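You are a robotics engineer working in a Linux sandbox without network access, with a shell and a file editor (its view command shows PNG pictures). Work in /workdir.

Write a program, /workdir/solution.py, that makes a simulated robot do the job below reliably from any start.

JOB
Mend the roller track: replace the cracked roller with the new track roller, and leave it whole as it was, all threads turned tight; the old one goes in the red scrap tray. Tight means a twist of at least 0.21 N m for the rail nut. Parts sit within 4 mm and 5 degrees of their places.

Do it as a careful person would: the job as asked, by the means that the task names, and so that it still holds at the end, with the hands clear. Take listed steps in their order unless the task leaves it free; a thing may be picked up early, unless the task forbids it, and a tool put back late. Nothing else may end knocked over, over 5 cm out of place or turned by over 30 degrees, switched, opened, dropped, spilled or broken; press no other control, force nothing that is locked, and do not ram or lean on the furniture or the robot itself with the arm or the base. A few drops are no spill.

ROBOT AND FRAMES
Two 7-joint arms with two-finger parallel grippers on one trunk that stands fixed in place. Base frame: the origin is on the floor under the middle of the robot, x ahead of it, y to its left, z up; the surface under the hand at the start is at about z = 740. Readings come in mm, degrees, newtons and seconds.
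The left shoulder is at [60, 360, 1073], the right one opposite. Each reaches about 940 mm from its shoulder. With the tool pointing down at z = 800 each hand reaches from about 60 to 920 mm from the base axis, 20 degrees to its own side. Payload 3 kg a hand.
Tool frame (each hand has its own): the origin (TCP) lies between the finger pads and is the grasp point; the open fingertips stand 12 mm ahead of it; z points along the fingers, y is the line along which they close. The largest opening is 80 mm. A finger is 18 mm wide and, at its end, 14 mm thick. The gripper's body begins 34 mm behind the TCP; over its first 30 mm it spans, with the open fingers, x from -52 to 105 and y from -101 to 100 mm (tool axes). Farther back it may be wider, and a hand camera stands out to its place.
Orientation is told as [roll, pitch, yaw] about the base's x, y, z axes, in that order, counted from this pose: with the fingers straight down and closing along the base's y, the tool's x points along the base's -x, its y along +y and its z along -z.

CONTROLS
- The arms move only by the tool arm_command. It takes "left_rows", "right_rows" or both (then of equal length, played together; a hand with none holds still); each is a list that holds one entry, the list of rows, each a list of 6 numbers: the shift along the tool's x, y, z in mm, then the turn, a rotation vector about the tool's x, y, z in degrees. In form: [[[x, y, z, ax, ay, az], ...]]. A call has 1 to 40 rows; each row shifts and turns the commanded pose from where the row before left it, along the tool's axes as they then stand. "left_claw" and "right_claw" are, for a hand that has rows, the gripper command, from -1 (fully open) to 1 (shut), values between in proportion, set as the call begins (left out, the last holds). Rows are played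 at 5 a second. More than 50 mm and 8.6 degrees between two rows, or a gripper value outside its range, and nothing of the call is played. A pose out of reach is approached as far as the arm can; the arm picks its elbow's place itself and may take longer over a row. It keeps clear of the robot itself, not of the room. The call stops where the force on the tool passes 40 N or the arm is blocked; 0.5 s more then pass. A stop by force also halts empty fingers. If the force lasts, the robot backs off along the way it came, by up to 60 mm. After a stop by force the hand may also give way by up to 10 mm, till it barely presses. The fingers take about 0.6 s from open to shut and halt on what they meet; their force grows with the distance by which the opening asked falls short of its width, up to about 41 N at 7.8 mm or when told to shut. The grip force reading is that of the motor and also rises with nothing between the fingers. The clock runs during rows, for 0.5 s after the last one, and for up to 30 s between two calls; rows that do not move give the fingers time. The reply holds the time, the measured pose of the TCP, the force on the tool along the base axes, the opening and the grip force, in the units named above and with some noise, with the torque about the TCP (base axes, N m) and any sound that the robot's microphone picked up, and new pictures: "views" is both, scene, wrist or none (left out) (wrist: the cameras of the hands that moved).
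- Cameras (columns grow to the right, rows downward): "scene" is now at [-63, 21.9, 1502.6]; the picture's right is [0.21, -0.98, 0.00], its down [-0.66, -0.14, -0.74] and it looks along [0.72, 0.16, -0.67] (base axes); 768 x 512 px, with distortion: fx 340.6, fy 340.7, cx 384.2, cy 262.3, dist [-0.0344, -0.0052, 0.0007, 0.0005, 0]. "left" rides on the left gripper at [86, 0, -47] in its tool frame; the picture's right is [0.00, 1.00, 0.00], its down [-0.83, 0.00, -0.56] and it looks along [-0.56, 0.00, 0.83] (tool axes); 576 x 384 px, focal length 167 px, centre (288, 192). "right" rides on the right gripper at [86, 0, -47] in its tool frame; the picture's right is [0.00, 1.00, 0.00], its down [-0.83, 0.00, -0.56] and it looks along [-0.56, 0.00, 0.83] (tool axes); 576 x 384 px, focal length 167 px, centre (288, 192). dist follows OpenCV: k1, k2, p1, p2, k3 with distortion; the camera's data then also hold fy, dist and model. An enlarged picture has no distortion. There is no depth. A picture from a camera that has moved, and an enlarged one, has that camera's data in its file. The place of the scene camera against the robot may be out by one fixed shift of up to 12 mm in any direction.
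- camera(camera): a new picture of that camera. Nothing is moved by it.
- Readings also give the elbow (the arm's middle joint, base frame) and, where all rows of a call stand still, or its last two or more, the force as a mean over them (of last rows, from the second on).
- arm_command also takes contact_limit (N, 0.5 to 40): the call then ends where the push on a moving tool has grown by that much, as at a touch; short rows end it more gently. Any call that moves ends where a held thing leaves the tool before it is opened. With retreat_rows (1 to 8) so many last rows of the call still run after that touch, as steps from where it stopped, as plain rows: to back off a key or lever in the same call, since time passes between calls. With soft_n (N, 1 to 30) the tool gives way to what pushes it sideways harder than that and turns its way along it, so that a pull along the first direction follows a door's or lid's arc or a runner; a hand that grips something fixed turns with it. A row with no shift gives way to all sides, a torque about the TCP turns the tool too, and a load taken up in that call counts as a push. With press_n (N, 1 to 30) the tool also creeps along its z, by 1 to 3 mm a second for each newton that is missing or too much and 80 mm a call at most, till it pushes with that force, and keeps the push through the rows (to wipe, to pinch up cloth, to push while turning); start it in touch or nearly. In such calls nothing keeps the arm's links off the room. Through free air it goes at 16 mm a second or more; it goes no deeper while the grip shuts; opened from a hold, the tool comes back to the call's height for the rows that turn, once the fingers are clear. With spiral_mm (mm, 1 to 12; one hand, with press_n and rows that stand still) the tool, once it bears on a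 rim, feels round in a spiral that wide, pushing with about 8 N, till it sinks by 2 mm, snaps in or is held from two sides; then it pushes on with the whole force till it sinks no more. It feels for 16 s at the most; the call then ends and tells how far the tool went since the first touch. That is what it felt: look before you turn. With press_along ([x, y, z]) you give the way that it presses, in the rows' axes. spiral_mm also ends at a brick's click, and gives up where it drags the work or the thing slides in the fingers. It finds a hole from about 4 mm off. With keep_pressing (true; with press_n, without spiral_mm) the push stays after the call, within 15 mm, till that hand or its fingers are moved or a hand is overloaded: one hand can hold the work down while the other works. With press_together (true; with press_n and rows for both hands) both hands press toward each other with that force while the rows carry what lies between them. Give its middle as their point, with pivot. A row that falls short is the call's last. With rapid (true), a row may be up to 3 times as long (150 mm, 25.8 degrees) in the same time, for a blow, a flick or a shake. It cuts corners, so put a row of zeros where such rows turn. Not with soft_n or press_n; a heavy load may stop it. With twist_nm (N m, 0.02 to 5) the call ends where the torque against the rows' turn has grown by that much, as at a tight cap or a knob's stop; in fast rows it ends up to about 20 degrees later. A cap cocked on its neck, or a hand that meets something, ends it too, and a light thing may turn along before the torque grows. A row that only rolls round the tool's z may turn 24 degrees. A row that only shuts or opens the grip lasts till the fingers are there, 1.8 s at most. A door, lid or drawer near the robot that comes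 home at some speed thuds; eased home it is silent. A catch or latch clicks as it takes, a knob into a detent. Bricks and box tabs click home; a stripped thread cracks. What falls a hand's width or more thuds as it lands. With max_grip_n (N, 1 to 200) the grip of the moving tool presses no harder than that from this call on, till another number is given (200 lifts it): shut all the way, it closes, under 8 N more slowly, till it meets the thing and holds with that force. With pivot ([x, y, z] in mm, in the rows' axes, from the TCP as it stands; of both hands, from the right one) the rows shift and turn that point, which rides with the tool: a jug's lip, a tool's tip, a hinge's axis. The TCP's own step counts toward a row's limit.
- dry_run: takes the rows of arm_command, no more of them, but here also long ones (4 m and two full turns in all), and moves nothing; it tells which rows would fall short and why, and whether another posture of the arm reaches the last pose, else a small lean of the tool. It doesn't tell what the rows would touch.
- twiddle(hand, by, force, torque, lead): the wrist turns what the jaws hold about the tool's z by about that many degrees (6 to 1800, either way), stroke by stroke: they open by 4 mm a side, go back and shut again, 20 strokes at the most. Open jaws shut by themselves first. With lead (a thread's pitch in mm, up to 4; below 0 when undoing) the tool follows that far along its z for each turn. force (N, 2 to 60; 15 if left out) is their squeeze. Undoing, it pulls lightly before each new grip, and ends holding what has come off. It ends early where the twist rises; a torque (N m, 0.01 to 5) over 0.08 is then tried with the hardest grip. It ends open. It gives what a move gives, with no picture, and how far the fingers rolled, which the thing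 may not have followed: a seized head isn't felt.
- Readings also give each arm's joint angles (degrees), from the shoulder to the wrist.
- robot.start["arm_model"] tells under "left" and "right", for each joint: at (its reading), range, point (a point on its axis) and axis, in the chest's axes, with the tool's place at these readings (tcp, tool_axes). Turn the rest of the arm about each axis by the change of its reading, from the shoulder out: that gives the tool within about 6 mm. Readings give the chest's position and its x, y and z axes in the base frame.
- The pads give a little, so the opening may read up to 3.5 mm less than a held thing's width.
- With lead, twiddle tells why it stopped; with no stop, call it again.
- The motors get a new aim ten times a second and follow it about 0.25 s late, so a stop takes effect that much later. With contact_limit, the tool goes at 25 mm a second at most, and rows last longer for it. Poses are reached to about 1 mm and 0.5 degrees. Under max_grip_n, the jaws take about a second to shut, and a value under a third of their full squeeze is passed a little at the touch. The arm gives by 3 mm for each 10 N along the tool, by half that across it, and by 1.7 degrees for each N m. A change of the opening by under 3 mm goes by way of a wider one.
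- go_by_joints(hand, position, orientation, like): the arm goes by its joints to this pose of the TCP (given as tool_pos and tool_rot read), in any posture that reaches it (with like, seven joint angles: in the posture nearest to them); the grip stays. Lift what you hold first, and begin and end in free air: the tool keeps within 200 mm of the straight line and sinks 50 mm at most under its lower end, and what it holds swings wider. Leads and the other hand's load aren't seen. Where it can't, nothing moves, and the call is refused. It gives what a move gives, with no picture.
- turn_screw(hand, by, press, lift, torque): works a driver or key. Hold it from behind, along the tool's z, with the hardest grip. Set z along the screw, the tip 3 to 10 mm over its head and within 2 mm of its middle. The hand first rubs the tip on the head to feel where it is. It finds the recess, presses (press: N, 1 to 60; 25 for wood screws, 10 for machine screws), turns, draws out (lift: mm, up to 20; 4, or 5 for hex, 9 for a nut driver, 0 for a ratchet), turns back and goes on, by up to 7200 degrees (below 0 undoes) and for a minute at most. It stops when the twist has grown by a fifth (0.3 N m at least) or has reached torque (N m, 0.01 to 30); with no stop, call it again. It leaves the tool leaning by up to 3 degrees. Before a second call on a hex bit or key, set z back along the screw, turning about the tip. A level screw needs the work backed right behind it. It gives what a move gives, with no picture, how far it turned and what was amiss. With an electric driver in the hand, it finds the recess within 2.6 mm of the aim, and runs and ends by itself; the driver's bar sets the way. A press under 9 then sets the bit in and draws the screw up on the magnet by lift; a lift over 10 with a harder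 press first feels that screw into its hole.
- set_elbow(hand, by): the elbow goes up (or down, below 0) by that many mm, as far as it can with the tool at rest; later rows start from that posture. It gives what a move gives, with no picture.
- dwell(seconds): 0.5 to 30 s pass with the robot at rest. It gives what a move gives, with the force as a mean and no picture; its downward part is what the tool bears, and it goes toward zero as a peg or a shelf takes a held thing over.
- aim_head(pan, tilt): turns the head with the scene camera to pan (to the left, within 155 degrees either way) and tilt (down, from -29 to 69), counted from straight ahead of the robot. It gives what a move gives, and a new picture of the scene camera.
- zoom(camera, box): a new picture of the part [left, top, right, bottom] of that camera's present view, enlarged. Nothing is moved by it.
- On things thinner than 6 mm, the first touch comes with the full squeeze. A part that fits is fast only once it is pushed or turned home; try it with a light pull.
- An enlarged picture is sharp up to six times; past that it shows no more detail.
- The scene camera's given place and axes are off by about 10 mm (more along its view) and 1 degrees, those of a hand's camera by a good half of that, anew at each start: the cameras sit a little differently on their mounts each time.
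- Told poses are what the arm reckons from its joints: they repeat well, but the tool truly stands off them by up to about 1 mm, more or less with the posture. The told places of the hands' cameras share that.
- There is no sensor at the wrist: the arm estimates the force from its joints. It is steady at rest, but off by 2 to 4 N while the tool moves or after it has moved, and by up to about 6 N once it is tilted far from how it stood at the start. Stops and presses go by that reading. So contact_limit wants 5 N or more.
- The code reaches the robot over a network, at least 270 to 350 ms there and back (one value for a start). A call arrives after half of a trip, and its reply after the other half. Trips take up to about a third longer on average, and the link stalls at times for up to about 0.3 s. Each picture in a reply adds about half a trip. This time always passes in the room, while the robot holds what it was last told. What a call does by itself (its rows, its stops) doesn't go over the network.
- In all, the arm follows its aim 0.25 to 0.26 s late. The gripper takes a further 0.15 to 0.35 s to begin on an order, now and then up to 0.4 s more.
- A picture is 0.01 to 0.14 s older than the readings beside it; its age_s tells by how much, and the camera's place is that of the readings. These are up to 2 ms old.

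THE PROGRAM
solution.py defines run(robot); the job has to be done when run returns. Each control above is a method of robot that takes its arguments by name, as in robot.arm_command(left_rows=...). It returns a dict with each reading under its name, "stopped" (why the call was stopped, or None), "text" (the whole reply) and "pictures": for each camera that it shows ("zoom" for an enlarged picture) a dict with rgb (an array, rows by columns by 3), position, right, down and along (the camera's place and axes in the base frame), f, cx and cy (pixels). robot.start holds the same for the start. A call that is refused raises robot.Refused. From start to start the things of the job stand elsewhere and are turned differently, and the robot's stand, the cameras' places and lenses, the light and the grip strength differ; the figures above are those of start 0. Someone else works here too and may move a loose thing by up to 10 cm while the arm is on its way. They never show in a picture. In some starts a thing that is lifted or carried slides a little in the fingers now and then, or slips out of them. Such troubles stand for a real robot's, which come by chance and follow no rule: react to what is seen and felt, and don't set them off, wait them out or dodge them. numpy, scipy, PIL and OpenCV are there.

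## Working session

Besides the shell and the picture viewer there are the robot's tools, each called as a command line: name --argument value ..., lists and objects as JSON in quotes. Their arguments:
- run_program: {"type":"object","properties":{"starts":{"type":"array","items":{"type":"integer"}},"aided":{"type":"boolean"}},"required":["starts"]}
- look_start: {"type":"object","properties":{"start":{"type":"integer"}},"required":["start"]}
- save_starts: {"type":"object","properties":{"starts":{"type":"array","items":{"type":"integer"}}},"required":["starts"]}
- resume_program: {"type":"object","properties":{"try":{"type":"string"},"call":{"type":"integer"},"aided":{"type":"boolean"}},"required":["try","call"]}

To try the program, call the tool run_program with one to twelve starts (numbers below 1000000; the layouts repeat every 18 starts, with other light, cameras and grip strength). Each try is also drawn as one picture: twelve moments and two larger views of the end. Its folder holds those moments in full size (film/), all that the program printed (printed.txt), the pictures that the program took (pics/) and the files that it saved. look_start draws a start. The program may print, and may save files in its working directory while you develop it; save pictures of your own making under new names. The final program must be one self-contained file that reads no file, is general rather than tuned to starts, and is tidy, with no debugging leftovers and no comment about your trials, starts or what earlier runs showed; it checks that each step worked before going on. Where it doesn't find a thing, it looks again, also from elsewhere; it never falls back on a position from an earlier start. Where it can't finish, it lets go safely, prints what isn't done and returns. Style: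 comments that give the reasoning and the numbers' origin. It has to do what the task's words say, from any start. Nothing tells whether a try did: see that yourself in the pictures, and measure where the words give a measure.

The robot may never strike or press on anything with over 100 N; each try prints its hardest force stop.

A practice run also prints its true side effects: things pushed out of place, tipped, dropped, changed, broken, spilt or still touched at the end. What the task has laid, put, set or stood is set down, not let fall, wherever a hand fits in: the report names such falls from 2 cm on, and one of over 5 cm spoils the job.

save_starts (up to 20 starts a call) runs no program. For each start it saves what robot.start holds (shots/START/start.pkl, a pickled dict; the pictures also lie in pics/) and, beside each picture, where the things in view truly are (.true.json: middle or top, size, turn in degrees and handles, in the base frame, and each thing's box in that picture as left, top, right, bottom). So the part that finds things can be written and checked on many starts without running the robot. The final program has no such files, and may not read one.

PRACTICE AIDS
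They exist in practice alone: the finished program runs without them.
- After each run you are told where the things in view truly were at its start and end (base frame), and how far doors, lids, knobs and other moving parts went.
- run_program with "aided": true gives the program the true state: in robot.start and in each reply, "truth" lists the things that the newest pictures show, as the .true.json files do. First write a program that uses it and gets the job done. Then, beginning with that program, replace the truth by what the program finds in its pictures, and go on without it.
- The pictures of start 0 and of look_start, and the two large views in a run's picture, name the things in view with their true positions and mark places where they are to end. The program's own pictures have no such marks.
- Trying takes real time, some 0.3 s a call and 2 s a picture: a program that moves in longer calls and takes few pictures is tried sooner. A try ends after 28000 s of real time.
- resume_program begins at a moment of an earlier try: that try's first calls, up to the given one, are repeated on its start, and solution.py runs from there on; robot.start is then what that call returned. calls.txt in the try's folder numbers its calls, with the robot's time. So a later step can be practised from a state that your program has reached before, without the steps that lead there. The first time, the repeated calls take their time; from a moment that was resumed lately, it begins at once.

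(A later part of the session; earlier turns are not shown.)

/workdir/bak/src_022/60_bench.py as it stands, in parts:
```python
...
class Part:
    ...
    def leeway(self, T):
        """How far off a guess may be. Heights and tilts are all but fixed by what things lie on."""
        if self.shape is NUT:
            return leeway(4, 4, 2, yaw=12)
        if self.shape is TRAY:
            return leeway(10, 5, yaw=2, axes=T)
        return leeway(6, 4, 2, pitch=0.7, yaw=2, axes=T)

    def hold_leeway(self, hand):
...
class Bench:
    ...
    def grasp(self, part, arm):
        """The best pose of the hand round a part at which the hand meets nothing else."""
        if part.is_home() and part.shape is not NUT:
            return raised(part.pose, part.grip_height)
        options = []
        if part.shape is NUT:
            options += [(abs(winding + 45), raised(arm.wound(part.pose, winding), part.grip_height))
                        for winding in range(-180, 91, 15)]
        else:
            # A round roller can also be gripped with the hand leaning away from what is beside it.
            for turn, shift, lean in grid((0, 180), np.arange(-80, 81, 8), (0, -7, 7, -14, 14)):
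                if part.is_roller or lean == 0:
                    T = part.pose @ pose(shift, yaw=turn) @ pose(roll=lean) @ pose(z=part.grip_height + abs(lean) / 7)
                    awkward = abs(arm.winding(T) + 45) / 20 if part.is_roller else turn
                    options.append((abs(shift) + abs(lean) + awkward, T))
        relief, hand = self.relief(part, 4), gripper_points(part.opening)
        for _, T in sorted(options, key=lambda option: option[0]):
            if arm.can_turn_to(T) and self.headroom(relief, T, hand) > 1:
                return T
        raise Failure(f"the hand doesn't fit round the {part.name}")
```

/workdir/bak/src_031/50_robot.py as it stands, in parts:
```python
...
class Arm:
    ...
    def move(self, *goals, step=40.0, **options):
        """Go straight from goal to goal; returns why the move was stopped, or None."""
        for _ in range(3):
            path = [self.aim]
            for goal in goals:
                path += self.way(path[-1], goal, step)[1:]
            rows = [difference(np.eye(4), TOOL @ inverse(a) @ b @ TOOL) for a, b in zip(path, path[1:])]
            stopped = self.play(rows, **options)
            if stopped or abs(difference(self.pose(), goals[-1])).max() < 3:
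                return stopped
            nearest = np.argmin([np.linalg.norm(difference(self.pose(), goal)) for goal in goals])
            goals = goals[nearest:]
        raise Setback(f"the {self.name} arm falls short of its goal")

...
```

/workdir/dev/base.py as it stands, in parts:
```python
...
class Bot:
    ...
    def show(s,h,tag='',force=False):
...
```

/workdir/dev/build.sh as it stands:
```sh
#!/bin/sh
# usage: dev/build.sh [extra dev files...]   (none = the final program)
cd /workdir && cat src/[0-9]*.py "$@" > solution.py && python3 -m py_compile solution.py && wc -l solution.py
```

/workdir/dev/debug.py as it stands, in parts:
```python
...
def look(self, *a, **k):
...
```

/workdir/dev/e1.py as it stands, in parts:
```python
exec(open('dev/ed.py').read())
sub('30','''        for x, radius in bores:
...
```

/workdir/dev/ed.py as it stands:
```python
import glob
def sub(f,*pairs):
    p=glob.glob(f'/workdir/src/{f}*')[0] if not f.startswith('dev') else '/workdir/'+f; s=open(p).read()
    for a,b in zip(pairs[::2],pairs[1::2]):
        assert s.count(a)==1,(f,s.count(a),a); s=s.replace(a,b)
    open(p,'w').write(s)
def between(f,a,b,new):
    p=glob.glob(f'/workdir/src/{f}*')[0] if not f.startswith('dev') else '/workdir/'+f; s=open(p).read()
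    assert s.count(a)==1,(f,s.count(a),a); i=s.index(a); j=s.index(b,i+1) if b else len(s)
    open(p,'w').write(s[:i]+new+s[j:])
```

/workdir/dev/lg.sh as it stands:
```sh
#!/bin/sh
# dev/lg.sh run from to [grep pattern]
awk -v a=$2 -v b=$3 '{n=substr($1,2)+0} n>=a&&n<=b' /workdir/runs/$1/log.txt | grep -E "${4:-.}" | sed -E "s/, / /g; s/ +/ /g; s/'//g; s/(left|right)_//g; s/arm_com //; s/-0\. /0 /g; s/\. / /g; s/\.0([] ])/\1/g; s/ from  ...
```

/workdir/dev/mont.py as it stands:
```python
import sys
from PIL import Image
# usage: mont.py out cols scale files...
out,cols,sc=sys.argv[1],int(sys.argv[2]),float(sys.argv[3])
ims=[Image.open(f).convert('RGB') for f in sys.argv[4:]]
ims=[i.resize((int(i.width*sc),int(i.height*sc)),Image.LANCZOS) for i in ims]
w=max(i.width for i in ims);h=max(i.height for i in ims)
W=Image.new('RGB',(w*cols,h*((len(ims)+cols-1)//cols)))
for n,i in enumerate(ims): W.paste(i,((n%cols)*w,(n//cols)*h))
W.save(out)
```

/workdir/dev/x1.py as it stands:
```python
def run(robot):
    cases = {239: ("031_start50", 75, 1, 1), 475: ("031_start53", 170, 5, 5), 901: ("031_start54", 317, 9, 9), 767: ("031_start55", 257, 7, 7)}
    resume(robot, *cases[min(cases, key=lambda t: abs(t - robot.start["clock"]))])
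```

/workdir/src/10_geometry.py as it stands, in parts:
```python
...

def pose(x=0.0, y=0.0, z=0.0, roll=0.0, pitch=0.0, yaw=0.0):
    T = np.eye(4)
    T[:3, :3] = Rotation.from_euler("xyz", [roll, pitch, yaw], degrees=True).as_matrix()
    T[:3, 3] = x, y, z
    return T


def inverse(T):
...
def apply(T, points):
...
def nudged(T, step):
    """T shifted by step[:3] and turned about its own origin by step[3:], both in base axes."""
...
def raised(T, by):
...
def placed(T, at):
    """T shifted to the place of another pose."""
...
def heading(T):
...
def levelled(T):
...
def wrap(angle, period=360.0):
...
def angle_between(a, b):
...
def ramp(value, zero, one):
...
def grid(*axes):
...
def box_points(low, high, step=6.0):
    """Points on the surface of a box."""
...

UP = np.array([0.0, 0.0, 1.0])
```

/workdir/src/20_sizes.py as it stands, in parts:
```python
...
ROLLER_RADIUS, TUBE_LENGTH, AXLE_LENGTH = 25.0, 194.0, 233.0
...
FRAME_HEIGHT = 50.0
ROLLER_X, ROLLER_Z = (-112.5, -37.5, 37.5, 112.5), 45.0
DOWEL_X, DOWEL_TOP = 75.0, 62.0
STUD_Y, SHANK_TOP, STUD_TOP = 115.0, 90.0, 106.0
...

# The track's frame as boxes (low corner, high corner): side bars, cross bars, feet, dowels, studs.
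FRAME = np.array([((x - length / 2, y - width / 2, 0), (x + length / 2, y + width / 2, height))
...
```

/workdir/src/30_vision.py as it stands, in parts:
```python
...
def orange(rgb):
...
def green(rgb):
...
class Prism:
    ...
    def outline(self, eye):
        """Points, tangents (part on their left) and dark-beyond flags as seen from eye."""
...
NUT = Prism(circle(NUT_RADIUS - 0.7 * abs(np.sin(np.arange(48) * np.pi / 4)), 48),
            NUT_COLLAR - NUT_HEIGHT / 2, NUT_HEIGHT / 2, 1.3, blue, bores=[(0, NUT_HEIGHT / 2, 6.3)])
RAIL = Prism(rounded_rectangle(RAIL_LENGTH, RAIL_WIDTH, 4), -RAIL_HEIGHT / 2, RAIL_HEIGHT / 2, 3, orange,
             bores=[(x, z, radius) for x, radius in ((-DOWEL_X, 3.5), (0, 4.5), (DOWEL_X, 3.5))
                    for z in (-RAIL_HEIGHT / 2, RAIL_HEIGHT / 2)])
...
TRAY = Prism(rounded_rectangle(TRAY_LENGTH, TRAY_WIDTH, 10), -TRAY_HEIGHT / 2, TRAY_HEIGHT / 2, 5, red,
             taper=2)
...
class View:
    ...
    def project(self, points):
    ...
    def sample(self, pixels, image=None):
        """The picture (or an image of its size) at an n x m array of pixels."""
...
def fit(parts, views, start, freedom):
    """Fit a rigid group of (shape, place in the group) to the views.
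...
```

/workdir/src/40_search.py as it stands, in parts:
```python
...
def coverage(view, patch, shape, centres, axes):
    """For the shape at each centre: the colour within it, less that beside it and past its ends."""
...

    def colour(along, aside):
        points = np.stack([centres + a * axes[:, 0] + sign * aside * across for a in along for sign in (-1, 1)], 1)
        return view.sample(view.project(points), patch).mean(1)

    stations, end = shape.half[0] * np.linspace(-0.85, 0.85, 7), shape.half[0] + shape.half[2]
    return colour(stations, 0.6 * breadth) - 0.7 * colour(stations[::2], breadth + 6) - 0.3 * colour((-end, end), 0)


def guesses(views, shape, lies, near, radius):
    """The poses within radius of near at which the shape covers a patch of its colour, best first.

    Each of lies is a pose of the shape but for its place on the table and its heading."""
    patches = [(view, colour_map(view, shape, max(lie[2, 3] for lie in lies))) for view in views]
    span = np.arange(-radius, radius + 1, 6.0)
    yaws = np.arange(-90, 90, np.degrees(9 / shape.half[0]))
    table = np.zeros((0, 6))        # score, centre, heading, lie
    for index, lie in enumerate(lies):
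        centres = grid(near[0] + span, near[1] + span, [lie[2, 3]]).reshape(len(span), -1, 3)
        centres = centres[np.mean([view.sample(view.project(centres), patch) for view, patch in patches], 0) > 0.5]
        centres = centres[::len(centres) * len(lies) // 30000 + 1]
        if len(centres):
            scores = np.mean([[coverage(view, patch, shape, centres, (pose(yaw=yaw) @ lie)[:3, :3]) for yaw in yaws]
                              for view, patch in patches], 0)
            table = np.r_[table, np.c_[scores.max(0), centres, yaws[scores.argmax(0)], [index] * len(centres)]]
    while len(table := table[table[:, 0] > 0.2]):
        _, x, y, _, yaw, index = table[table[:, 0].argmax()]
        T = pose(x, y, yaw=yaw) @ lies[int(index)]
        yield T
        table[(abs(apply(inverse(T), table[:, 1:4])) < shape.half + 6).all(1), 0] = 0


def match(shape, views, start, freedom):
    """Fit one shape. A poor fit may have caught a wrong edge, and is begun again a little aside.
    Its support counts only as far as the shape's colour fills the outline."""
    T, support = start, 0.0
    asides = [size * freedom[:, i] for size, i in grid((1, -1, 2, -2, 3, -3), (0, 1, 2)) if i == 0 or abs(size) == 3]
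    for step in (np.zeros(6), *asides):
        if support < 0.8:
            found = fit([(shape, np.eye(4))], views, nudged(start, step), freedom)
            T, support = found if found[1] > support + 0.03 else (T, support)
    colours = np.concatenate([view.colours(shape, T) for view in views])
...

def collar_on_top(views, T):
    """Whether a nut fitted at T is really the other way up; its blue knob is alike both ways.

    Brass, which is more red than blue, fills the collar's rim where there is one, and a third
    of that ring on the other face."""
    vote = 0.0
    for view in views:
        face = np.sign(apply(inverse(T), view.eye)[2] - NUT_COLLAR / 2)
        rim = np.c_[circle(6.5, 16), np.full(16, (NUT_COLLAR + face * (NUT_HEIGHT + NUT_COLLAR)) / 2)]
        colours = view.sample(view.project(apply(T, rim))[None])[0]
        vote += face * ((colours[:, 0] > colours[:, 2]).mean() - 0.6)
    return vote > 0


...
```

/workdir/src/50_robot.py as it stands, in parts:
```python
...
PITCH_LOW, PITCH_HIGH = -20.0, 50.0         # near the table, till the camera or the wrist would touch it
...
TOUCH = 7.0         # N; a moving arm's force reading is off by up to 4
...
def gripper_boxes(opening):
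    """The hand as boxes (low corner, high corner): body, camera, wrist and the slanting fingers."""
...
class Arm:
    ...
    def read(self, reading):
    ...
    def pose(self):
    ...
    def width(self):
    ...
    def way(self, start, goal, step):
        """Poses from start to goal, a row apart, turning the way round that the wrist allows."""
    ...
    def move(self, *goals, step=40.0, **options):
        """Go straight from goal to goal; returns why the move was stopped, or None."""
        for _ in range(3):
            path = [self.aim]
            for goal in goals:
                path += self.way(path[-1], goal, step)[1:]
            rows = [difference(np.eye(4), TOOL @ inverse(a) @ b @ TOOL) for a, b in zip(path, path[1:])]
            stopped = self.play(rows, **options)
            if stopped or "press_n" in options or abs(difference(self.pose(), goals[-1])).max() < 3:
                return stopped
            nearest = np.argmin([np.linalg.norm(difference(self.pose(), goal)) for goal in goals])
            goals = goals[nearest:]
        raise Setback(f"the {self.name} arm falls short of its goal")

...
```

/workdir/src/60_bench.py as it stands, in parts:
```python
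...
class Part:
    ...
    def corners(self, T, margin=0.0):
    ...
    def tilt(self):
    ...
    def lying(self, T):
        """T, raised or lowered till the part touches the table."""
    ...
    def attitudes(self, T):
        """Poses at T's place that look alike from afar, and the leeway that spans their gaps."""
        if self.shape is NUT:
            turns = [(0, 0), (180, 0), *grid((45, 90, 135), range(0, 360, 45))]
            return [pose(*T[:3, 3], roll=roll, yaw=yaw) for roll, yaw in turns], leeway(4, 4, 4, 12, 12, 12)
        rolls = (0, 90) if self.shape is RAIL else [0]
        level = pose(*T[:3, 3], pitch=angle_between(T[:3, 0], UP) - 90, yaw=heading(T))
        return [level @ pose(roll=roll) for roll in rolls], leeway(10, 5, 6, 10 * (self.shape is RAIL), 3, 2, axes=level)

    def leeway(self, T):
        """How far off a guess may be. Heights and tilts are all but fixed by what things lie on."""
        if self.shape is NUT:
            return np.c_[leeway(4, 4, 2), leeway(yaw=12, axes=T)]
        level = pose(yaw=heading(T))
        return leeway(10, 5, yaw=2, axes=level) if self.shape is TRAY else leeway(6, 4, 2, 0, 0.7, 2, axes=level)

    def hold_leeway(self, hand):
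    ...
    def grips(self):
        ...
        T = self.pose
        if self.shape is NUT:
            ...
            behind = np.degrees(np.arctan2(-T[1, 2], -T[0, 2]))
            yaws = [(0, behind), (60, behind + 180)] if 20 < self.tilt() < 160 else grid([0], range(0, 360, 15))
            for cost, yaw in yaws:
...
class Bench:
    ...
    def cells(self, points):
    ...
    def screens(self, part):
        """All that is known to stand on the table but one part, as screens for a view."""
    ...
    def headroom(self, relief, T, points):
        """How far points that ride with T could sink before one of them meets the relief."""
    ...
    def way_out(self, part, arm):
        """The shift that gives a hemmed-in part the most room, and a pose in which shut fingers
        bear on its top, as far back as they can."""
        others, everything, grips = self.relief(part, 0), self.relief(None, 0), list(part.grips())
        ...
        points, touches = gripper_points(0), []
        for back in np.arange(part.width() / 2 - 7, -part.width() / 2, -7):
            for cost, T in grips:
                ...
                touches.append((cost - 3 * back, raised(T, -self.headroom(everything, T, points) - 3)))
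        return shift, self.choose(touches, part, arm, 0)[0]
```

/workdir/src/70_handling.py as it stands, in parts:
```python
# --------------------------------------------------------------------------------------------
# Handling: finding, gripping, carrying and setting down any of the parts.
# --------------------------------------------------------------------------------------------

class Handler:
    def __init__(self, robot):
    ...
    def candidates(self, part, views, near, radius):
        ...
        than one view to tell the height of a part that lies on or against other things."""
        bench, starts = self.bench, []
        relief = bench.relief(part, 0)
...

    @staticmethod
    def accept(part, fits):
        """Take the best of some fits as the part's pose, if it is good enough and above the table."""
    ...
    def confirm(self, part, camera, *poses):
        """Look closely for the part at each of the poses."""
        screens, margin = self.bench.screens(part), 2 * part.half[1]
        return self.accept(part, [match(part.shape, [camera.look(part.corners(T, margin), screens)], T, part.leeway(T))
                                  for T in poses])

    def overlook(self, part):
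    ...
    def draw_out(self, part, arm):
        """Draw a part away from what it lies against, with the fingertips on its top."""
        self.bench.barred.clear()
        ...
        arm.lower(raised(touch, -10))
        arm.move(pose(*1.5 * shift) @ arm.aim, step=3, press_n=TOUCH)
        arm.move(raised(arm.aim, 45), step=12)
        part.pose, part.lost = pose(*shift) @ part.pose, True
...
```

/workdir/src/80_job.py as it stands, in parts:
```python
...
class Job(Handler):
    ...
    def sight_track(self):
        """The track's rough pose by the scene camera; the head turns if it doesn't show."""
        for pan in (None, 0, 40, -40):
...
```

```bash
cd /workdir && cat > dev/t2.py <<'E'
exec(open('dev/ed.py').read())
between('60','            yaws = [(0, behind)','            return\n        middle','''            fallen = 20 < self.tilt() < 160
            for yaw, pitch, lift in grid((behind, *range(0, 360, 15)), (PITCH_LOW, 0, 25, 45), (0, 1, 3, 5)):
                askew = 4 * abs(wrap(yaw - behind, 180)) + abs(wrap(yaw - behind)) / 3
                yield (fallen * askew + 5 * lift + (pitch if self.tilt() > 20 else 3 * abs(pitch)),
                       pose(*lobes, 0, pitch, yaw) @ pose(z=self.grip_height + lift))
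''')
between('60','        for back in np.arange','        return shift,','''        for back in np.arange(-8, part.width() / 2 + 18, 4):
            for cost, T in grips:
                T = pose(*-back * shift / np.linalg.norm(shift)) @ T
                T = raised(T, -self.headroom(everything, T, points) - 3)
                touches.append((cost + abs(back) + 100 * T[2, 3], T))
''')
sub('60','''        bear on its top, as far back as they can."""''','''        get as far down behind it as they can, or else bear on its top."""''')
sub('70','''        arm.move(pose(*1.5 * shift) @ arm.aim, step=3, press_n=TOUCH)
''','''        pressing = raised(arm.aim, -2)      # the arm's give turns 2 mm into 7 N
        arm.move(pressing, pose(*1.2 * shift) @ pressing, step=2, contact_limit=2 * TOUCH)
''','''"""Draw a part away from what it lies against, with the fingertips on its top."""''','''"""Draw a part away from what it lies against, with the fingertips."""''')
sub('50','if stopped or "press_n" in options or abs','if stopped or abs')
E
python3 dev/t2.py; python3 dev/t1.py | grep -v '^\['; dev/build.sh dev/debug.py dev/x1.py
```

```text
031_start50 [741.7 279.  799.6 -72.2  12.1  39.4] grasp [740.  281.4 811.6   0.    0.  -75. ] 14.9 0 0.1
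   out [  0.01 -40.  ] [740.  277.4 828.4   0.    0.  -54.4] 3.7
031_start53 [582.3 150.  793.9  -0.    0.4 -90.6] grasp [584.2 149.9 801.7 -14.    0.4 -90.6] 14.6 0 0.1
   out [20.   -0.01] [550.3 150.  823.7  -0.    0.4 -90.6] 3.7
031_start54 [716.5  57.3 764.2  -1.    0.2   0.5] grasp [704.7  57.6 786.2  -1.    0.2   0.5] 21.0 0 0.1
   out [-34.64 -19.99] [662.3  53.1 794.1  -1.    0.2   0.5] 1.7
031_start55 [864.2 394.4 765.    0.    0.  -80.6] grasp [864.  394.3 767.    7.    0.  -80.6] 0.0 0 0.1
031_start57 [ 647.5  386.7  749.     0.     0.  -133. ] grasp [646.4 390.7 760.3   0.  -20.  -75. ] 6.2 0 0.1
   out [-10.01 -17.31] [643.4 379.8 767.    0.    0.  -75. ] 3.6
1741 solution.py
```

resume_program --try "031_start54" --call 317 --aided true

```text
start 54: the program ran to its end; ended at 1027 s after 44 calls; force stops 0; side effects: none; picture: runs/035_start54/film.png
truly, at the start (base frame, mm): track roller middle [627.0, 200.0, 785.0], turned -90.0 degrees; track roller middle [571.0, 489.0, 771.0], turned -103.0 degrees; track roller middle [777.0, 200.0, 785.0], turned -90.0 degrees; track roller middle [852.0, 200.0, 785.0], turned -90.0 degrees; guide rail middle [740.0, 315.0, 810.0], turned -90.0 degrees; guide rail middle [740.0, 85.0, 810.0], turned -90.0 degrees; rail nut middle [740.0, 315.0, 839.0], turned -90.0 degrees; rail nut middle [740.0, 85.0, 839.0], turned -90.0 degrees; cracked roller middle [702.0, 200.0, 785.0], turned -90.0 degrees; red scrap tray top [740.0, -170.0, 745.0], turned -90.0 degrees; roller rest middle [571.0, 489.0, 749.0], turned -103.0 degrees; red scrap tray middle [740.0, -170.0, 760.0], turned -90.0 degrees
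truly, at the end (base frame, mm): track roller middle [627.0, 200.0, 785.0], turned -90.0 degrees; track roller middle [703.0, 200.0, 785.0], turned -90.0 degrees; track roller middle [777.0, 200.0, 785.0], turned -90.0 degrees; track roller middle [852.0, 200.0, 785.0], turned -90.0 degrees; guide rail middle [740.0, 315.0, 810.0], turned -90.0 degrees; guide rail middle [741.0, 85.0, 810.0], turned -90.0 degrees; rail nut middle [686.0, 416.0, 749.0], turned -105.0 degrees; rail nut middle [526.0, -133.0, 749.0], turned -3.0 degrees; cracked roller middle [742.0, -170.0, 770.0], turned -180.0 degrees; red scrap tray top [740.0, -170.0, 745.0], turned -90.0 degrees; red scrap tray middle [740.0, -170.0, 760.0], turned -90.0 degrees
[330 928s] Setback: the fingers met something on their way to the right rail.
[361 1026s] The track is mended.
[361 1026s] done
```

resume_program --try "031_start53" --call 170 --aided true

```text
start 53: the program ran to its end; ended at 588 s after 43 calls; force stops 0; side effects: none; picture: runs/036_start53/film.png
truly, at the start (base frame, mm): track roller middle [528.0, 150.0, 785.0], turned -90.0 degrees; track roller middle [630.0, 477.0, 771.0], turned -54.0 degrees; track roller middle [678.0, 150.0, 785.0], turned -90.0 degrees; track roller middle [753.0, 150.0, 785.0], turned -90.0 degrees; guide rail middle [640.0, 265.0, 810.0], turned -90.0 degrees; guide rail middle [640.0, 35.0, 810.0], turned -90.0 degrees; rail nut middle [640.0, 265.0, 839.0], turned -90.0 degrees; rail nut middle [640.0, 35.0, 839.0], turned -90.0 degrees; cracked roller middle [603.0, 150.0, 785.0], turned -90.0 degrees; red scrap tray top [640.0, -220.0, 745.0], turned -90.0 degrees; red scrap tray middle [640.0, -220.0, 760.0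], turned -90.0 degrees; roller rest middle [630.0, 477.0, 749.0], turned -54.0 degrees
truly, at the end (base frame, mm): track roller middle [528.0, 150.0, 785.0], turned -90.0 degrees; track roller middle [630.0, 477.0, 771.0], turned -54.0 degrees; track roller middle [678.0, 150.0, 785.0], turned -90.0 degrees; track roller middle [753.0, 150.0, 785.0], turned -90.0 degrees; guide rail middle [471.0, 433.0, 760.0], turned -120.0 degrees; guide rail middle [562.0, -79.0, 760.0], turned -90.0 degrees; rail nut middle [435.0, 342.0, 749.0], turned -40.0 degrees; rail nut middle [428.0, -177.0, 749.0], turned 63.0 degrees; cracked roller middle [373.0, 110.0, 765.0], turned -90.0 degrees; red scrap tray top [640.0, -220.0, 745.0], turned -90.0 degrees
[183 505s] Setback: the fingers met something on their way to the cracked roller.
[213 588s] The track is mended.
[213 588s] done
```

resume_program --try "031_start50" --call 75 --aided true

```text
start 50: the program ran to its end; ended at 1138 s after 204 calls; force stops 0; side effects: none; picture: runs/037_start50/film.png
truly, at the start (base frame, mm): track roller middle [628.0, 200.0, 785.0], turned -90.0 degrees; track roller middle [799.0, 553.0, 771.0], turned -114.0 degrees; track roller middle [778.0, 200.0, 785.0], turned -90.0 degrees; track roller middle [853.0, 200.0, 785.0], turned -90.0 degrees; guide rail middle [740.0, 315.0, 810.0], turned -90.0 degrees; guide rail middle [740.0, 85.0, 810.0], turned -90.0 degrees; rail nut middle [740.0, 315.0, 839.0], turned -90.0 degrees; rail nut middle [740.0, 85.0, 839.0], turned -90.0 degrees; cracked roller middle [703.0, 200.0, 785.0], turned -90.0 degrees; red scrap tray top [740.0, -170.0, 745.0], turned -90.0 degrees; red scrap tray middle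 [740.0, -170.0, 760.0], turned -90.0 degrees; roller rest middle [799.0, 554.0, 749.0], turned -114.0 degrees
truly, at the end (base frame, mm): track roller middle [628.0, 200.0, 785.0], turned -90.0 degrees; track roller middle [799.0, 553.0, 771.0], turned -114.0 degrees; track roller middle [778.0, 199.0, 785.0], turned -90.0 degrees; track roller middle [853.0, 200.0, 785.0], turned -90.0 degrees; guide rail middle [740.0, 315.0, 810.0], turned -90.0 degrees; guide rail middle [740.0, 85.0, 810.0], turned -90.0 degrees; rail nut middle [739.0, 261.0, 755.0], turned -81.0 degrees; rail nut middle [740.0, 85.0, 839.0], turned -90.0 degrees; cracked roller middle [702.0, 200.0, 785.0], turned -90.0 degrees; red scrap tray top [740.0, -170.0, 745.0], turned -90.0 degrees; red scrap tray middle [740.0, -170.0, 760.0], turned -90.0 degrees
[90 275s] Setback: the fingers met something on their way to the left nut.
[113 389s] Setback: the fingers met something on their way to the left nut.
[136 489s] Setback: the fingers met something on their way to the left nut.
[159 594s] Setback: the fingers met something on their way to the left nut.
[182 694s] Setback: the fingers met something on their way to the left nut.
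[205 800s] Setback: the fingers met something on their way to the left nut.
[228 910s] Setback: the fingers met something on their way to the left nut.
[279 1137s] Giving up, as the left nut is nowhere to be seen.
[279 1137s] Not done: take off the left nut.
[279 1137s] done
```

```bash
cd /workdir && W=120 dev/best.sh 037_start50 75 230 'contact_l|_left.\] .*TRUE' | grep -v x3 | sed -E 's/ tz .*j \[[^]]*\]//; s/the force.*//' ; echo; W=120 dev/best.sh 036_start53 180 200 'contact_l|TRUE' | grep -v x3; echo; W=120 dev/best.sh 035_start54 327 348 'contact_l|TRUE' | grep -v x3; python3 dev/mont.py dev/v.png 3 0.8 runs/037_start50/v081_left.png runs/037_start50/v104_left.png runs/037_start50/v127_left.png runs/037_start50/v150_left.png runs/037_start50/v173_left.png runs/037_start50/v196_left.png
```

```text
[81 245] match rail nut [v081_l] 0.88 [741.8 278.6 799 -72.1 13.4 39.9] TRUE [742 279 798] yaw 30 tilt 70
[83 248] match rail nut [v083_l] 0.90 [741.9 278.2 798.6 -72 13.8 40 ] TRUE [742 279 798] yaw 30 tilt 70
[85 253] l {rows: 12 cl: 9.0} [740.5 280.3 822.1] [0.1 0 -75.1] [-0.2 1.1 0.8] 41.7 0.2  STOP12 th
[88 267] l {rows: 20 cl: 7.0} [740.2 276.3 819.4] [-0.1 -0.1 -54.5] [-1.5 -0.3 1.5] 0 28.5  STOP18
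[89 273] l {rows: 25 cl: 14.0} [739.1 228.5 817.3] [0 0 -54.4] [0.9 0.6 0.2] 0 28.9
[104 360] match rail nut [v104_l] 0.98 [740.5 268.6 797.7 19.3 38.1 -86.4] TRUE [740 270 796] yaw -9 tilt 42
[106 362] match rail nut [v106_l] 0.98 [740.4 268.6 797.9 19 38.3 -86.8] TRUE [740 270 796] yaw -9 tilt 42
[108 368] l {rows: 12 cl: 9.0} [740.1 267.4 822.3] [0.1 -0.1 64] [0.4 0.9 1.8] 42 0.5  STOP12 the f
[111 381] l {rows: 20 cl: 7.0} [738.8 265.9 820.6] [0 -0.1 64] [-0.6 0.3 3.2] 0 26.7  STOP16 the fo
[112 387] l {rows: 25 cl: 14.0} [739.3 217.7 818.7] [0 -0.1 64] [-0.4 0.7 1.2] 0 27
[127 461] match rail nut [v127_l] 0.97 [740.4 269.1 796.6 37.3 3.9 -34.8] TRUE [740 270 795] yaw -11 tilt 37
[129 464] match rail nut [v129_l] 0.97 [740.2 268.8 796.9 37.3 3.9 -34.8] TRUE [740 270 795] yaw -11 tilt 37
[131 470] l {rows: 12 cl: 9.0} [739.4 266.6 822.2] [0.1 0 60.2] [0.7 1.2 1.9] 42.3 0  STOP11 the f
[134 482] l {rows: 20 cl: 7.0} [739.5 267.8 820.7] [0.1 0 60.2] [0.1 0.4 2.1] 0 28.8  STOP14 the fo
[135 488] l {rows: 25 cl: 14.0} [740 220.5 818.3] [0.1 0 60.2] [-0.7 -0.4 1.6] 0 28.8
[150 566] match rail nut [v150_l] 1.00 [740.3 265.5 797.7 -36.8 6.9 160.7] TRUE [740 267 796] yaw -20 tilt 38
[152 568] match rail nut [v152_l] 1.00 [740.1 265.3 797.9 -36.8 6.9 160.7] TRUE [740 267 796] yaw -20 tilt 38
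[154 574] l {rows: 12 cl: 9.0} [739.5 263.4 822.1] [0 0 61.6] [-1.3 0.5 1] 42.3 0  STOP12 the forc
[157 586] l {rows: 20 cl: 7.0} [738.8 264 820.9] [0.1 0 61.6] [-2.2 0.7 2.9] 0 28.4  STOP15 the fo
[158 592] l {rows: 25 cl: 14.0} [739.6 214.9 818.2] [0.1 0 61.5] [-1.5 -0.6 1.4] 0 28.6
[173 666] match rail nut [v173_l] 1.00 [740.9 264.4 797 34.1 -4.6 -33.7] TRUE [741 265 795] yaw -33 tilt 33
[175 669] match rail nut [v175_l] 1.00 [740.7 264.3 797.2 34.1 -4.6 -33.7] TRUE [741 265 795] yaw -33 tilt 33
[177 674] l {rows: 12 cl: 9.0} [740.5 262.4 821.8] [-0.2 0 49.6] [-1.7 -0.2 2.9] 42.6 0.1  STOP12 th
[180 687] l {rows: 20 cl: 7.0} [739.4 263.5 822] [0 0.1 49.6] [0 0.2 1.9] 0 27.8  STOP13 
[181 693] l {rows: 25 cl: 14.0} [739 215.4 819.8] [0 0.1 49.6] [-2.2 0.3 0.8] 0 27.4
[196 771] match rail nut [v196_l] 1.00 [740.9 265.5 796.5 28.4 -21.1 -11.8] TRUE [741 266 795] yaw -38 tilt 34
[198 774] match rail nut [v198_l] 1.00 [740.7 265.3 796.8 28.5 -21.1 -12 ] TRUE [741 266 795] yaw -38 tilt 34
[200 780] l {rows: 12 cl: 9.0} [740.5 264.5 821.1] [0 -0.1 44.2] [-1 -0.3 2] 42.3 0  STOP12 the forc
[203 793] l {rows: 20 cl: 7.0} [738.8 263.5 820.4] [0 0.1 44.6] [-0.2 -0.3 3.5] 0 28.6  STOP14 the f
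[204 798] l {rows: 25 cl: 14.0} [738.1 216.1 818.6] [0 0.1 44.6] [-1.8 0 1] 0 28
[219 880] match rail nut [v219_l] 0.95 [742.8 268.6 794.8 -40.7 -9 106.4] TRUE [743 270 793] yaw -50 tilt 42
[221 883] match rail nut [v221_l] 0.95 [742.8 268.4 794.8 -40.7 -9 106.4] TRUE [743 270 793] yaw -50 tilt 42
[223 888] l {rows: 12 cl: 9.0} [742 267.2 822.1] [-0.5 -0.1 60] [-0.9 0.3 1.1] 42 0.1  STOP11 the f
[226 903] l {rows: 25 cl: 7.0} [740.4 268.7 822.3] [0.3 0.3 26.8] [-2.4 0.4 2.8] 0 29.1  STOP18 the 
[227 908] l {rows: 25 cl: 14.0} [740.5 219.8 820.3] [0.3 0.3 26.8] [-1.4 0.7 1.4] 0 28.6

[181 500] l {rows: 20 cl: 7.0} [550.1 149.5 820] [0.2 0.5 -90.5] [0.4 -1.3 2.9] 0 30.5 tz -0.09 j [-10 27 -60]  STOP14 t
[182 503] l {rows: 13 cl: 14.0} [573.5 149.3 817.6] [0.1 0.5 -90.5] [-1 -0.9 0.1] 0 31.1 tz -0.03 j [-10 29 -61]
[197 547] match cracked roller [v197_l] 0.97 [601.6 151 784.8 0 0.3 -90 ] TRUE [602 151 785] yaw -90 tilt 30
[199 553] l {rows: 12 cl: 9.0} [601.8 150.8 786.6] [0.2 0.2 -90] [-0.5 -0.3 1.8] 62.4 0.1 tz 0.08 j [-11 28 -62]

[328 920] l {rows: 20 cl: 7.0} [661.1 52.7 797] [-1.2 0.1 0.1] [0.3 1.7 0.7] 0 32.4 tz -0.02 j [-9 40 32]  STOP12 the fo
[329 926] l {rows: 25 cl: 14.0} [621.1 29 795.6] [-1.2 0 0.5] [2.8 0.3 1.2] 0 32.8 tz 0.02 j [-9 36 36]
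[344 988] match guide rail [v344_l] 0.99 [699.8 43.6 761.5 19.5 -0.2 -0.2] TRUE [699 44 762] yaw -90 tilt 18
[346 994] l {rows: 12 cl: 9.0} [700.6 37 779.7] [19.6 -0.2 -0.1] [-0.8 0.2 1] 34.1 0 tz -0.12 j [-20 63 41]
[348 1004] l {rows: 33 cl: 14.0} [699.5 36.7 908.6] [19.6 -0.2 -0.1] [-0.8 0.4 -2.3] 21.7 41.9 tz -0.32 j [-19 73 38]
```

View /workdir/dev/v.png

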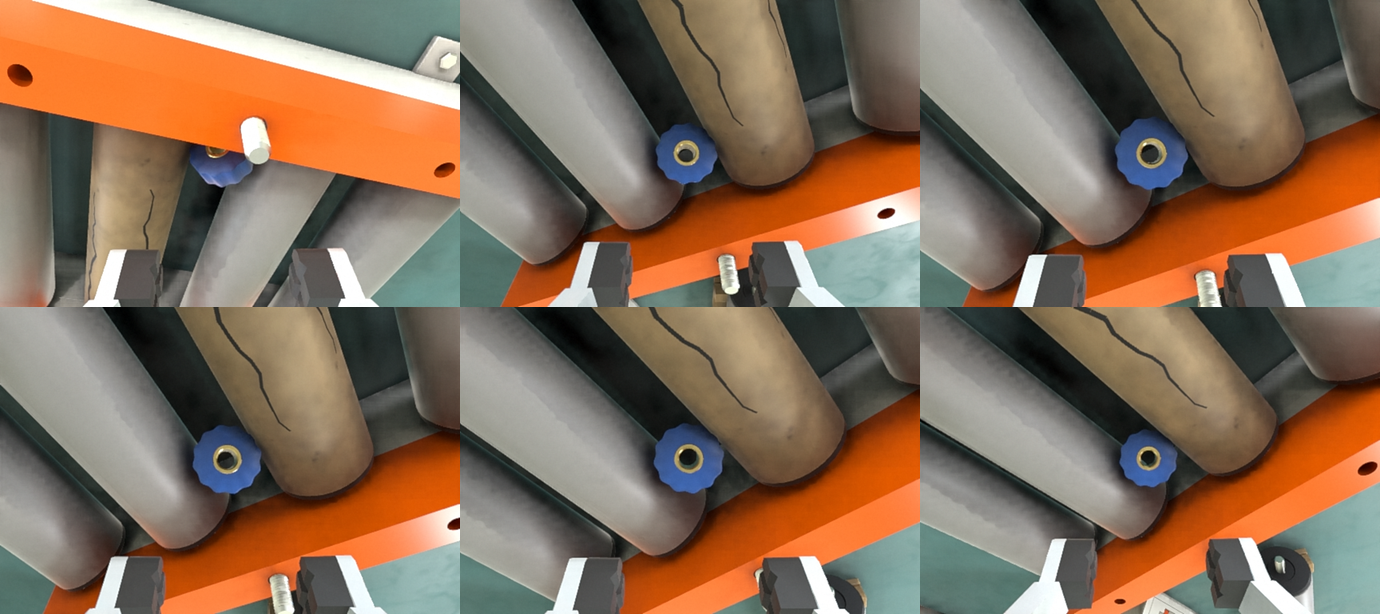

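```bash
cd /workdir
awk 'length>110 {print FILENAME":"FNR": "$0}' src/*.py; echo; awk 'length>100' src/*.py | wc -l; tail -c 200 src/30_vision.py | cat -A | tail -4; head -3 src/40_search.py
```

```text
src/20_sizes.py:24:                                                         ((-DOWEL_X, DOWEL_X), (-STUD_Y, STUD_Y), 6, 6, DOWEL_TOP),
src/30_vision.py:209:             fitting *= (1 - 0.6 * green(inner)) * (1 - orange(inner)) * np.where(dark_beyond, 0.3 + 0.7 * darker, 1)
src/30_vision.py:277:             step = np.linalg.solve(J.T @ (J * say[:, None]) + np.eye(len(step)), J.T @ (say * offsets) - total)
src/40_search.py:16:         points = np.stack([centres + a * axes[:, 0] + sign * aside * across for a in along for sign in (-1, 1)], 1)
src/40_search.py:20:     return colour(stations, 0.6 * breadth) - 0.7 * colour(stations[::2], breadth + 6) - 0.3 * colour((-end, end), 0)
src/40_search.py:33:         centres = centres[np.mean([view.sample(view.project(centres), patch) for view, patch in patches], 0) > 0.5]
src/40_search.py:36:             scores = np.mean([[coverage(view, patch, shape, centres, (pose(yaw=yaw) @ lie)[:3, :3]) for yaw in yaws]
src/40_search.py:38:             table = np.r_[table, np.c_[scores.max(0), centres, yaws[scores.argmax(0)], [index] * len(centres)]]
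src/40_search.py:50:     asides = [size * freedom[:, i] for size, i in grid((1, -1, 2, -2, 3, -3), (0, 1, 2)) if i == 0 or abs(size) == 3]
src/50_robot.py:43:     return np.concatenate([box_points(low, high, 7 if low[2] < 70 else 20) for low, high in gripper_boxes(opening)])
src/50_robot.py:221:         pitch = np.arctan2(local[0, 2], local[2, 2]) if part.shape is NUT else np.arctan(-local[2, 0] / local[0, 0])
src/60_bench.py:67:         return [level @ pose(roll=roll) for roll in rolls], leeway(10, 5, 6, 10 * (self.shape is RAIL), 3, 2, axes=level)
src/60_bench.py:74:         return leeway(10, 5, yaw=2, axes=level) if self.shape is TRAY else leeway(6, 4, 2, 0, 0.7, 2, axes=level)
src/60_bench.py:118:         for turn, shift, lean, lift in grid((0, 180), self.half[0] * np.linspace(-0.72, 0.72, 19), leans, lifts):
src/60_bench.py:178:         return [(self.track, FRAME)] + [(other.pose, other.boxes) for other in self.parts if other is not part]
src/60_bench.py:201:         lie = part.lying(pose(pitch=np.clip(20 - wrap(slant + 20), PITCH_LOW, PITCH_HIGH)) @ placed(held, np.eye(4)))
src/70_handling.py:53:                               if bench.table[bench.cells(T[:3, 3])] and bench.headroom(relief, T, part.points) < 20), 10)
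src/70_handling.py:57:             starts += [bench.track @ pose(x, 0, ROLLER_Z + 33, yaw=-90) for x in np.convolve(ROLLER_X, (0.5, 0.5), "valid")]
src/70_handling.py:74:         return self.accept(part, [match(part.shape, [camera.look(part.corners(T, margin), screens)], T, part.leeway(T))
src/80_job.py:137:         ends = apply(inverse(self.tray.pose) @ roller.pose, [(-TUBE_LENGTH / 2, 0, 0), (TUBE_LENGTH / 2, 0, 0)])

104
        x = least_squares(residuals, x, args=(matches,), loss=loss, f_scale=0.6, max_nfev=40).x$
        residuals(x, matches)$
        expected = [unpack(x)[1]] * len(sightings)$
    return unpack(x)$
def colour_map(view, shape, z):
    """How far each pixel has the shape's colour; 0.3, for undecided, where height z is hidden."""
    pixels = grid(np.arange(1, view.size[1], 3), np.arange(1, view.size[0], 3))[:, ::-1]
```

```bash
cd /workdir && cat > dev/t2.py <<'E'
exec(open('dev/ed.py').read())
between('20',"# The track's frame as boxes",None,'''# The track's frame: the x and y of each kind of piece, and its length, width and height.
FRAME_PIECES = (([0], (-STUD_Y, STUD_Y), 300, 22, FRAME_HEIGHT),                # side bars
                ((-140, 140), [0], 20, 208, 16),                                # cross bars
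                ((-120, 120), (-138, 138), 30, 24, 8),                          # feet
                ((-DOWEL_X, DOWEL_X), (-STUD_Y, STUD_Y), 6, 6, DOWEL_TOP),      # dowels
                ([0], (-STUD_Y, STUD_Y), 8, 8, STUD_TOP))                       # studs
FRAME = np.array([((x - length / 2, y - width / 2, 0), (x + length / 2, y + width / 2, height))
                  for xs, ys, length, width, height in FRAME_PIECES for x, y in grid(xs, ys)])
''')
sub('30','''            fitting *= (1 - 0.6 * green(inner)) * (1 - orange(inner)) * np.where(dark_beyond, 0.3 + 0.7 * darker, 1)
''','''            fitting *= (1 - 0.6 * green(inner)) * (1 - orange(inner))
            fitting *= np.where(dark_beyond, 0.3 + 0.7 * darker, 1)
''','''np.linalg.solve(J.T @ (J * say[:, None]) + np.eye(len(step)), J.T @ (say * offsets) - total)''',
'''np.linalg.solve((J.T * say) @ J + np.eye(len(step)), (J.T * say) @ offsets - total)''')
between('40','    def colour(along, aside)','def collar_on_top','''    def colour(along, aside):
        points = [centres + a * axes[:, 0] + sign * aside * across for a, sign in grid(along, (-1, 1))]
        return view.sample(view.project(np.stack(points, 1)), patch).mean(1)

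    stations, end = shape.half[0] * np.linspace(-0.85, 0.85, 7), shape.half[0] + shape.half[2]
    within, beside = colour(stations, 0.6 * breadth), colour(stations[::2], breadth + 6)
    return within - 0.7 * beside - 0.3 * colour((-end, end), 0)


def guesses(views, shape, lies, near, radius):
    """The poses within radius of near at which the shape covers a patch of its colour, best first.

    Each of lies is a pose of the shape but for its place on the table and its heading. Places
    are tried 6 mm apart and headings 9 mm apart at the shape's ends, well within a fit's reach."""
    patches = [(view, colour_map(view, shape, max(lie[2, 3] for lie in lies))) for view in views]
    span = np.arange(-radius, radius + 1, 6.0)
    yaws = np.arange(-90, 90, np.degrees(9 / shape.half[0]))
    rated = np.zeros((0, 6))        # score, centre, heading, lie
    for index, lie in enumerate(lies):
        centres = grid(near[0] + span, near[1] + span, [lie[2, 3]]).reshape(len(span), -1, 3)
        coloured = np.mean([view.sample(view.project(centres), patch) for view, patch in patches], 0) > 0.5
        centres = centres[coloured][::coloured.sum() * len(lies) // 30000 + 1]
        if len(centres):
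            scores = np.mean([[coverage(view, patch, shape, centres, (pose(yaw=yaw) @ lie)[:3, :3])
                               for yaw in yaws] for view, patch in patches], 0)
            rated = np.r_[rated, np.c_[scores.max(0), centres, yaws[scores.argmax(0)], [index] * len(centres)]]
    while len(rated := rated[rated[:, 0] > 0.2]):
        _, x, y, _, yaw, index = rated[rated[:, 0].argmax()]
        T = pose(x, y, yaw=yaw) @ lies[int(index)]
        yield T
        rated[(abs(apply(inverse(T), rated[:, 1:4])) < shape.half + 6).all(1), 0] = 0


def match(shape, views, start, freedom):
    """Fit one shape. A poor fit may have caught a wrong edge, and is begun again a little aside,
    most often along the shape. Its support counts only as far as its colour fills the outline."""
    T, support = start, 0.0
    asides = [size * freedom[:, axis] for size, axis in grid((1, -1, 2, -2, 3, -3), (0, 1, 2))
              if axis == 0 or abs(size) == 3]
    for step in (np.zeros(6), *asides):
        if support < 0.8:
            found = fit([(shape, np.eye(4))], views, nudged(start, step), freedom)
            T, support = found if found[1] > support + 0.03 else (T, support)
    colours = np.concatenate([view.colours(shape, T) for view in views])
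    return T, support * ramp(shape.colour(colours).mean(), 0.2, 0.5) if len(colours) > 8 else 0.0


''')
sub('40','''            rated = np.r_[rated, np.c_[scores.max(0), centres, yaws[scores.argmax(0)], [index] * len(centres)]]
''','''            best = np.c_[scores.max(0), centres, yaws[scores.argmax(0)], np.full(len(centres), index)]
            rated = np.r_[rated, best]
''','def colour_map','''# --------------------------------------------------------------------------------------------
# Finding: patches of a part's colour give the rough poses from which its outline is fitted.
# --------------------------------------------------------------------------------------------

def colour_map''')
sub('50','''    return np.concatenate([box_points(low, high, 7 if low[2] < 70 else 20) for low, high in gripper_boxes(opening)])''',
'''    return np.concatenate([box_points(low, high, 7 if low[2] < 70 else 20)
                           for low, high in gripper_boxes(opening)])''',
'''        pitch = np.arctan2(local[0, 2], local[2, 2]) if part.shape is NUT else np.arctan(-local[2, 0] / local[0, 0])
''','''        if part.shape is NUT:
            pitch = np.arctan2(local[0, 2], local[2, 2])
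        else:
            pitch = np.arctan(-local[2, 0] / local[0, 0])
''')
sub('60','''        rolls = (0, 90) if self.shape is RAIL else [0]
        level = pose(*T[:3, 3], pitch=angle_between(T[:3, 0], UP) - 90, yaw=heading(T))
        return [level @ pose(roll=roll) for roll in rolls], leeway(10, 5, 6, 10 * (self.shape is RAIL), 3, 2, axes=level)
''','''        upright = pose(*T[:3, 3], pitch=angle_between(T[:3, 0], UP) - 90, yaw=heading(T))
        if self.shape is RAIL:
            return [upright, upright @ pose(roll=90)], leeway(10, 5, 6, 10, 3, 2, axes=upright)
        return [upright], leeway(10, 5, 6, 0, 3, 2, axes=upright)
''','''        level = pose(yaw=heading(T))
        return leeway(10, 5, yaw=2, axes=level) if self.shape is TRAY else leeway(6, 4, 2, 0, 0.7, 2, axes=level)
''','''        if self.shape is TRAY:
            return leeway(10, 5, yaw=2, axes=levelled(T))
        return leeway(6, 4, 2, 0, 0.7, 2, axes=levelled(T))
''','''        return [(self.track, FRAME)] + [(other.pose, other.boxes) for other in self.parts if other is not part]
''','''        others = [(other.pose, other.boxes) for other in self.parts if other is not part]
        return [(self.track, FRAME), *others]
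''','''        lie = part.lying(pose(pitch=np.clip(20 - wrap(slant + 20), PITCH_LOW, PITCH_HIGH)) @ placed(held, np.eye(4)))
''','''        # The hand pitches to undo the load's slant as far as it can; an upturned nut goes the long way.
        pitch = np.clip(20 - wrap(slant + 20), PITCH_LOW, PITCH_HIGH)
        lie = part.lying(pose(pitch=pitch) @ placed(held, np.eye(4)))
''')
between('70','        bench, starts = self.bench, []','    @staticmethod\n    def accept','''        bench, starts, with_depth = self.bench, [], len(views) > 1
        relief = bench.relief(part, 0)

        def is_borne(T):
            return bench.table[bench.cells(T[:3, 3])] and bench.headroom(relief, T, part.points) < 20

        propped = grid(range(0, 101, 10), range(-18, 19, 9)) if with_depth else [(0, 0)]
        for lie in part.lies():
            lies = [placed(pose(pitch=pitch) @ lie, raised(lie, z)) for z, pitch in propped]
            starts += islice(filter(is_borne, guesses(views, part.shape, lies, near, radius)), 10)
        if with_depth and part.home is not None:
            starts.append(part.home)
        if with_depth and part.is_roller:       # grey on grey; between two others it lies 33 mm above them
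            valleys = np.convolve(ROLLER_X, (0.5, 0.5), "valid")
            starts += [bench.track @ pose(x, 0, ROLLER_Z + 33, yaw=-90) for x in valleys]
        found = [match(part.shape, views, T, part.attitudes(T)[1] if with_depth else 1.4 * part.leeway(T))
                 for T in starts]
        return [T for T, support in sorted(found, key=lambda fitted: -fitted[1])[:4] if support > 0.3]

''')
sub('70','''        screens, margin = self.bench.screens(part), 2 * part.half[1]
        return self.accept(part, [match(part.shape, [camera.look(part.corners(T, margin), screens)], T, part.leeway(T))
                                  for T in poses])
''','''        fits = []
        for T in poses:
            view = camera.look(part.corners(T, 2 * part.half[1]), self.bench.screens(part))
            fits.append(match(part.shape, [view], T, part.leeway(T)))
        return self.accept(part, fits)
''')
sub('80','''        ends = apply(inverse(self.tray.pose) @ roller.pose, [(-TUBE_LENGTH / 2, 0, 0), (TUBE_LENGTH / 2, 0, 0)])
        return (abs(ends) < self.tray.half).all()
''','''        ends = apply(roller.pose, [(-TUBE_LENGTH / 2, 0, 0), (TUBE_LENGTH / 2, 0, 0)])
        return (abs(apply(inverse(self.tray.pose), ends)) < self.tray.half).all()
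''','''        """The track's rough pose by the scene camera; the head turns if it doesn't show."""''',
'''        """The track's rough pose, anywhere before the robot; the head turns if it doesn't show."""''')
sub('10','\n\nUP = np.array([0.0, 0.0, 1.0])\n','','def pose(x=0.0','UP = np.array([0.0, 0.0, 1.0])\n\n\ndef pose(x=0.0')
import glob
for f in glob.glob('src/*.py'):
    s=open(f).read().strip('\n')+'\n'
    open(f,'w').write(s if '00_' in f else ('\n' if '10_' in f else '\n\n')+s)
E
python3 dev/t2.py; awk 'length>110 {print FILENAME":"FNR": "$0}' src/*.py; dev/build.sh dev/debug.py dev/x1.py
```

```text
src/60_bench.py:122:         for turn, shift, lean, lift in grid((0, 180), self.half[0] * np.linspace(-0.72, 0.72, 19), leans, lifts):
1769 solution.py
```

resume_program --try "031_start55" --call 257 --aided true

```text
start 55: the program ran to its end; ended at 839 s after 28 calls; force stops 0; side effects: none; picture: runs/038_start55/film.png
truly, at the start (base frame, mm): track roller middle [678.0, 150.0, 785.0], turned -90.0 degrees; track roller middle [860.0, 457.0, 765.0], turned 67.0 degrees; track roller middle [828.0, 150.0, 785.0], turned -90.0 degrees; track roller middle [903.0, 150.0, 785.0], turned -90.0 degrees; guide rail middle [790.0, 265.0, 810.0], turned -90.0 degrees; guide rail middle [790.0, 35.0, 810.0], turned -90.0 degrees; rail nut middle [790.0, 265.0, 839.0], turned -90.0 degrees; rail nut middle [790.0, 35.0, 839.0], turned -90.0 degrees; cracked roller middle [753.0, 150.0, 785.0], turned -90.0 degrees; red scrap tray top [790.0, -220.0, 745.0], turned -90.0 degrees; red scrap tray middle [790.0, -220.0, 760.0], turned -90.0 degrees; roller rest middle [710.0, 470.0, 749.0], turned -90.0 degrees
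truly, at the end (base frame, mm): track roller middle [678.0, 150.0, 785.0], turned -90.0 degrees; track roller middle [753.0, 150.0, 785.0], turned 90.0 degrees; track roller middle [828.0, 150.0, 785.0], turned -90.0 degrees; track roller middle [903.0, 150.0, 785.0], turned -90.0 degrees; guide rail middle [588.0, 452.0, 760.0], turned 0.0 degrees; guide rail middle [597.0, -88.0, 760.0], turned -90.0 degrees; rail nut middle [508.0, 380.0, 749.0], turned 71.0 degrees; rail nut middle [516.0, -169.0, 749.0], turned 83.0 degrees; cracked roller middle [793.0, -218.0, 770.0], turned 180.0 degrees; red scrap tray top [790.0, -220.0, 745.0], turned -90.0 degrees; roller rest middle [710.0, 470.0, 749.0], turned -90.0 degrees; red scrap tray middle [790.0, -220.0, 760.0], turned -90.0 degrees
[285 838s] The track is mended.
[285 838s] done
```

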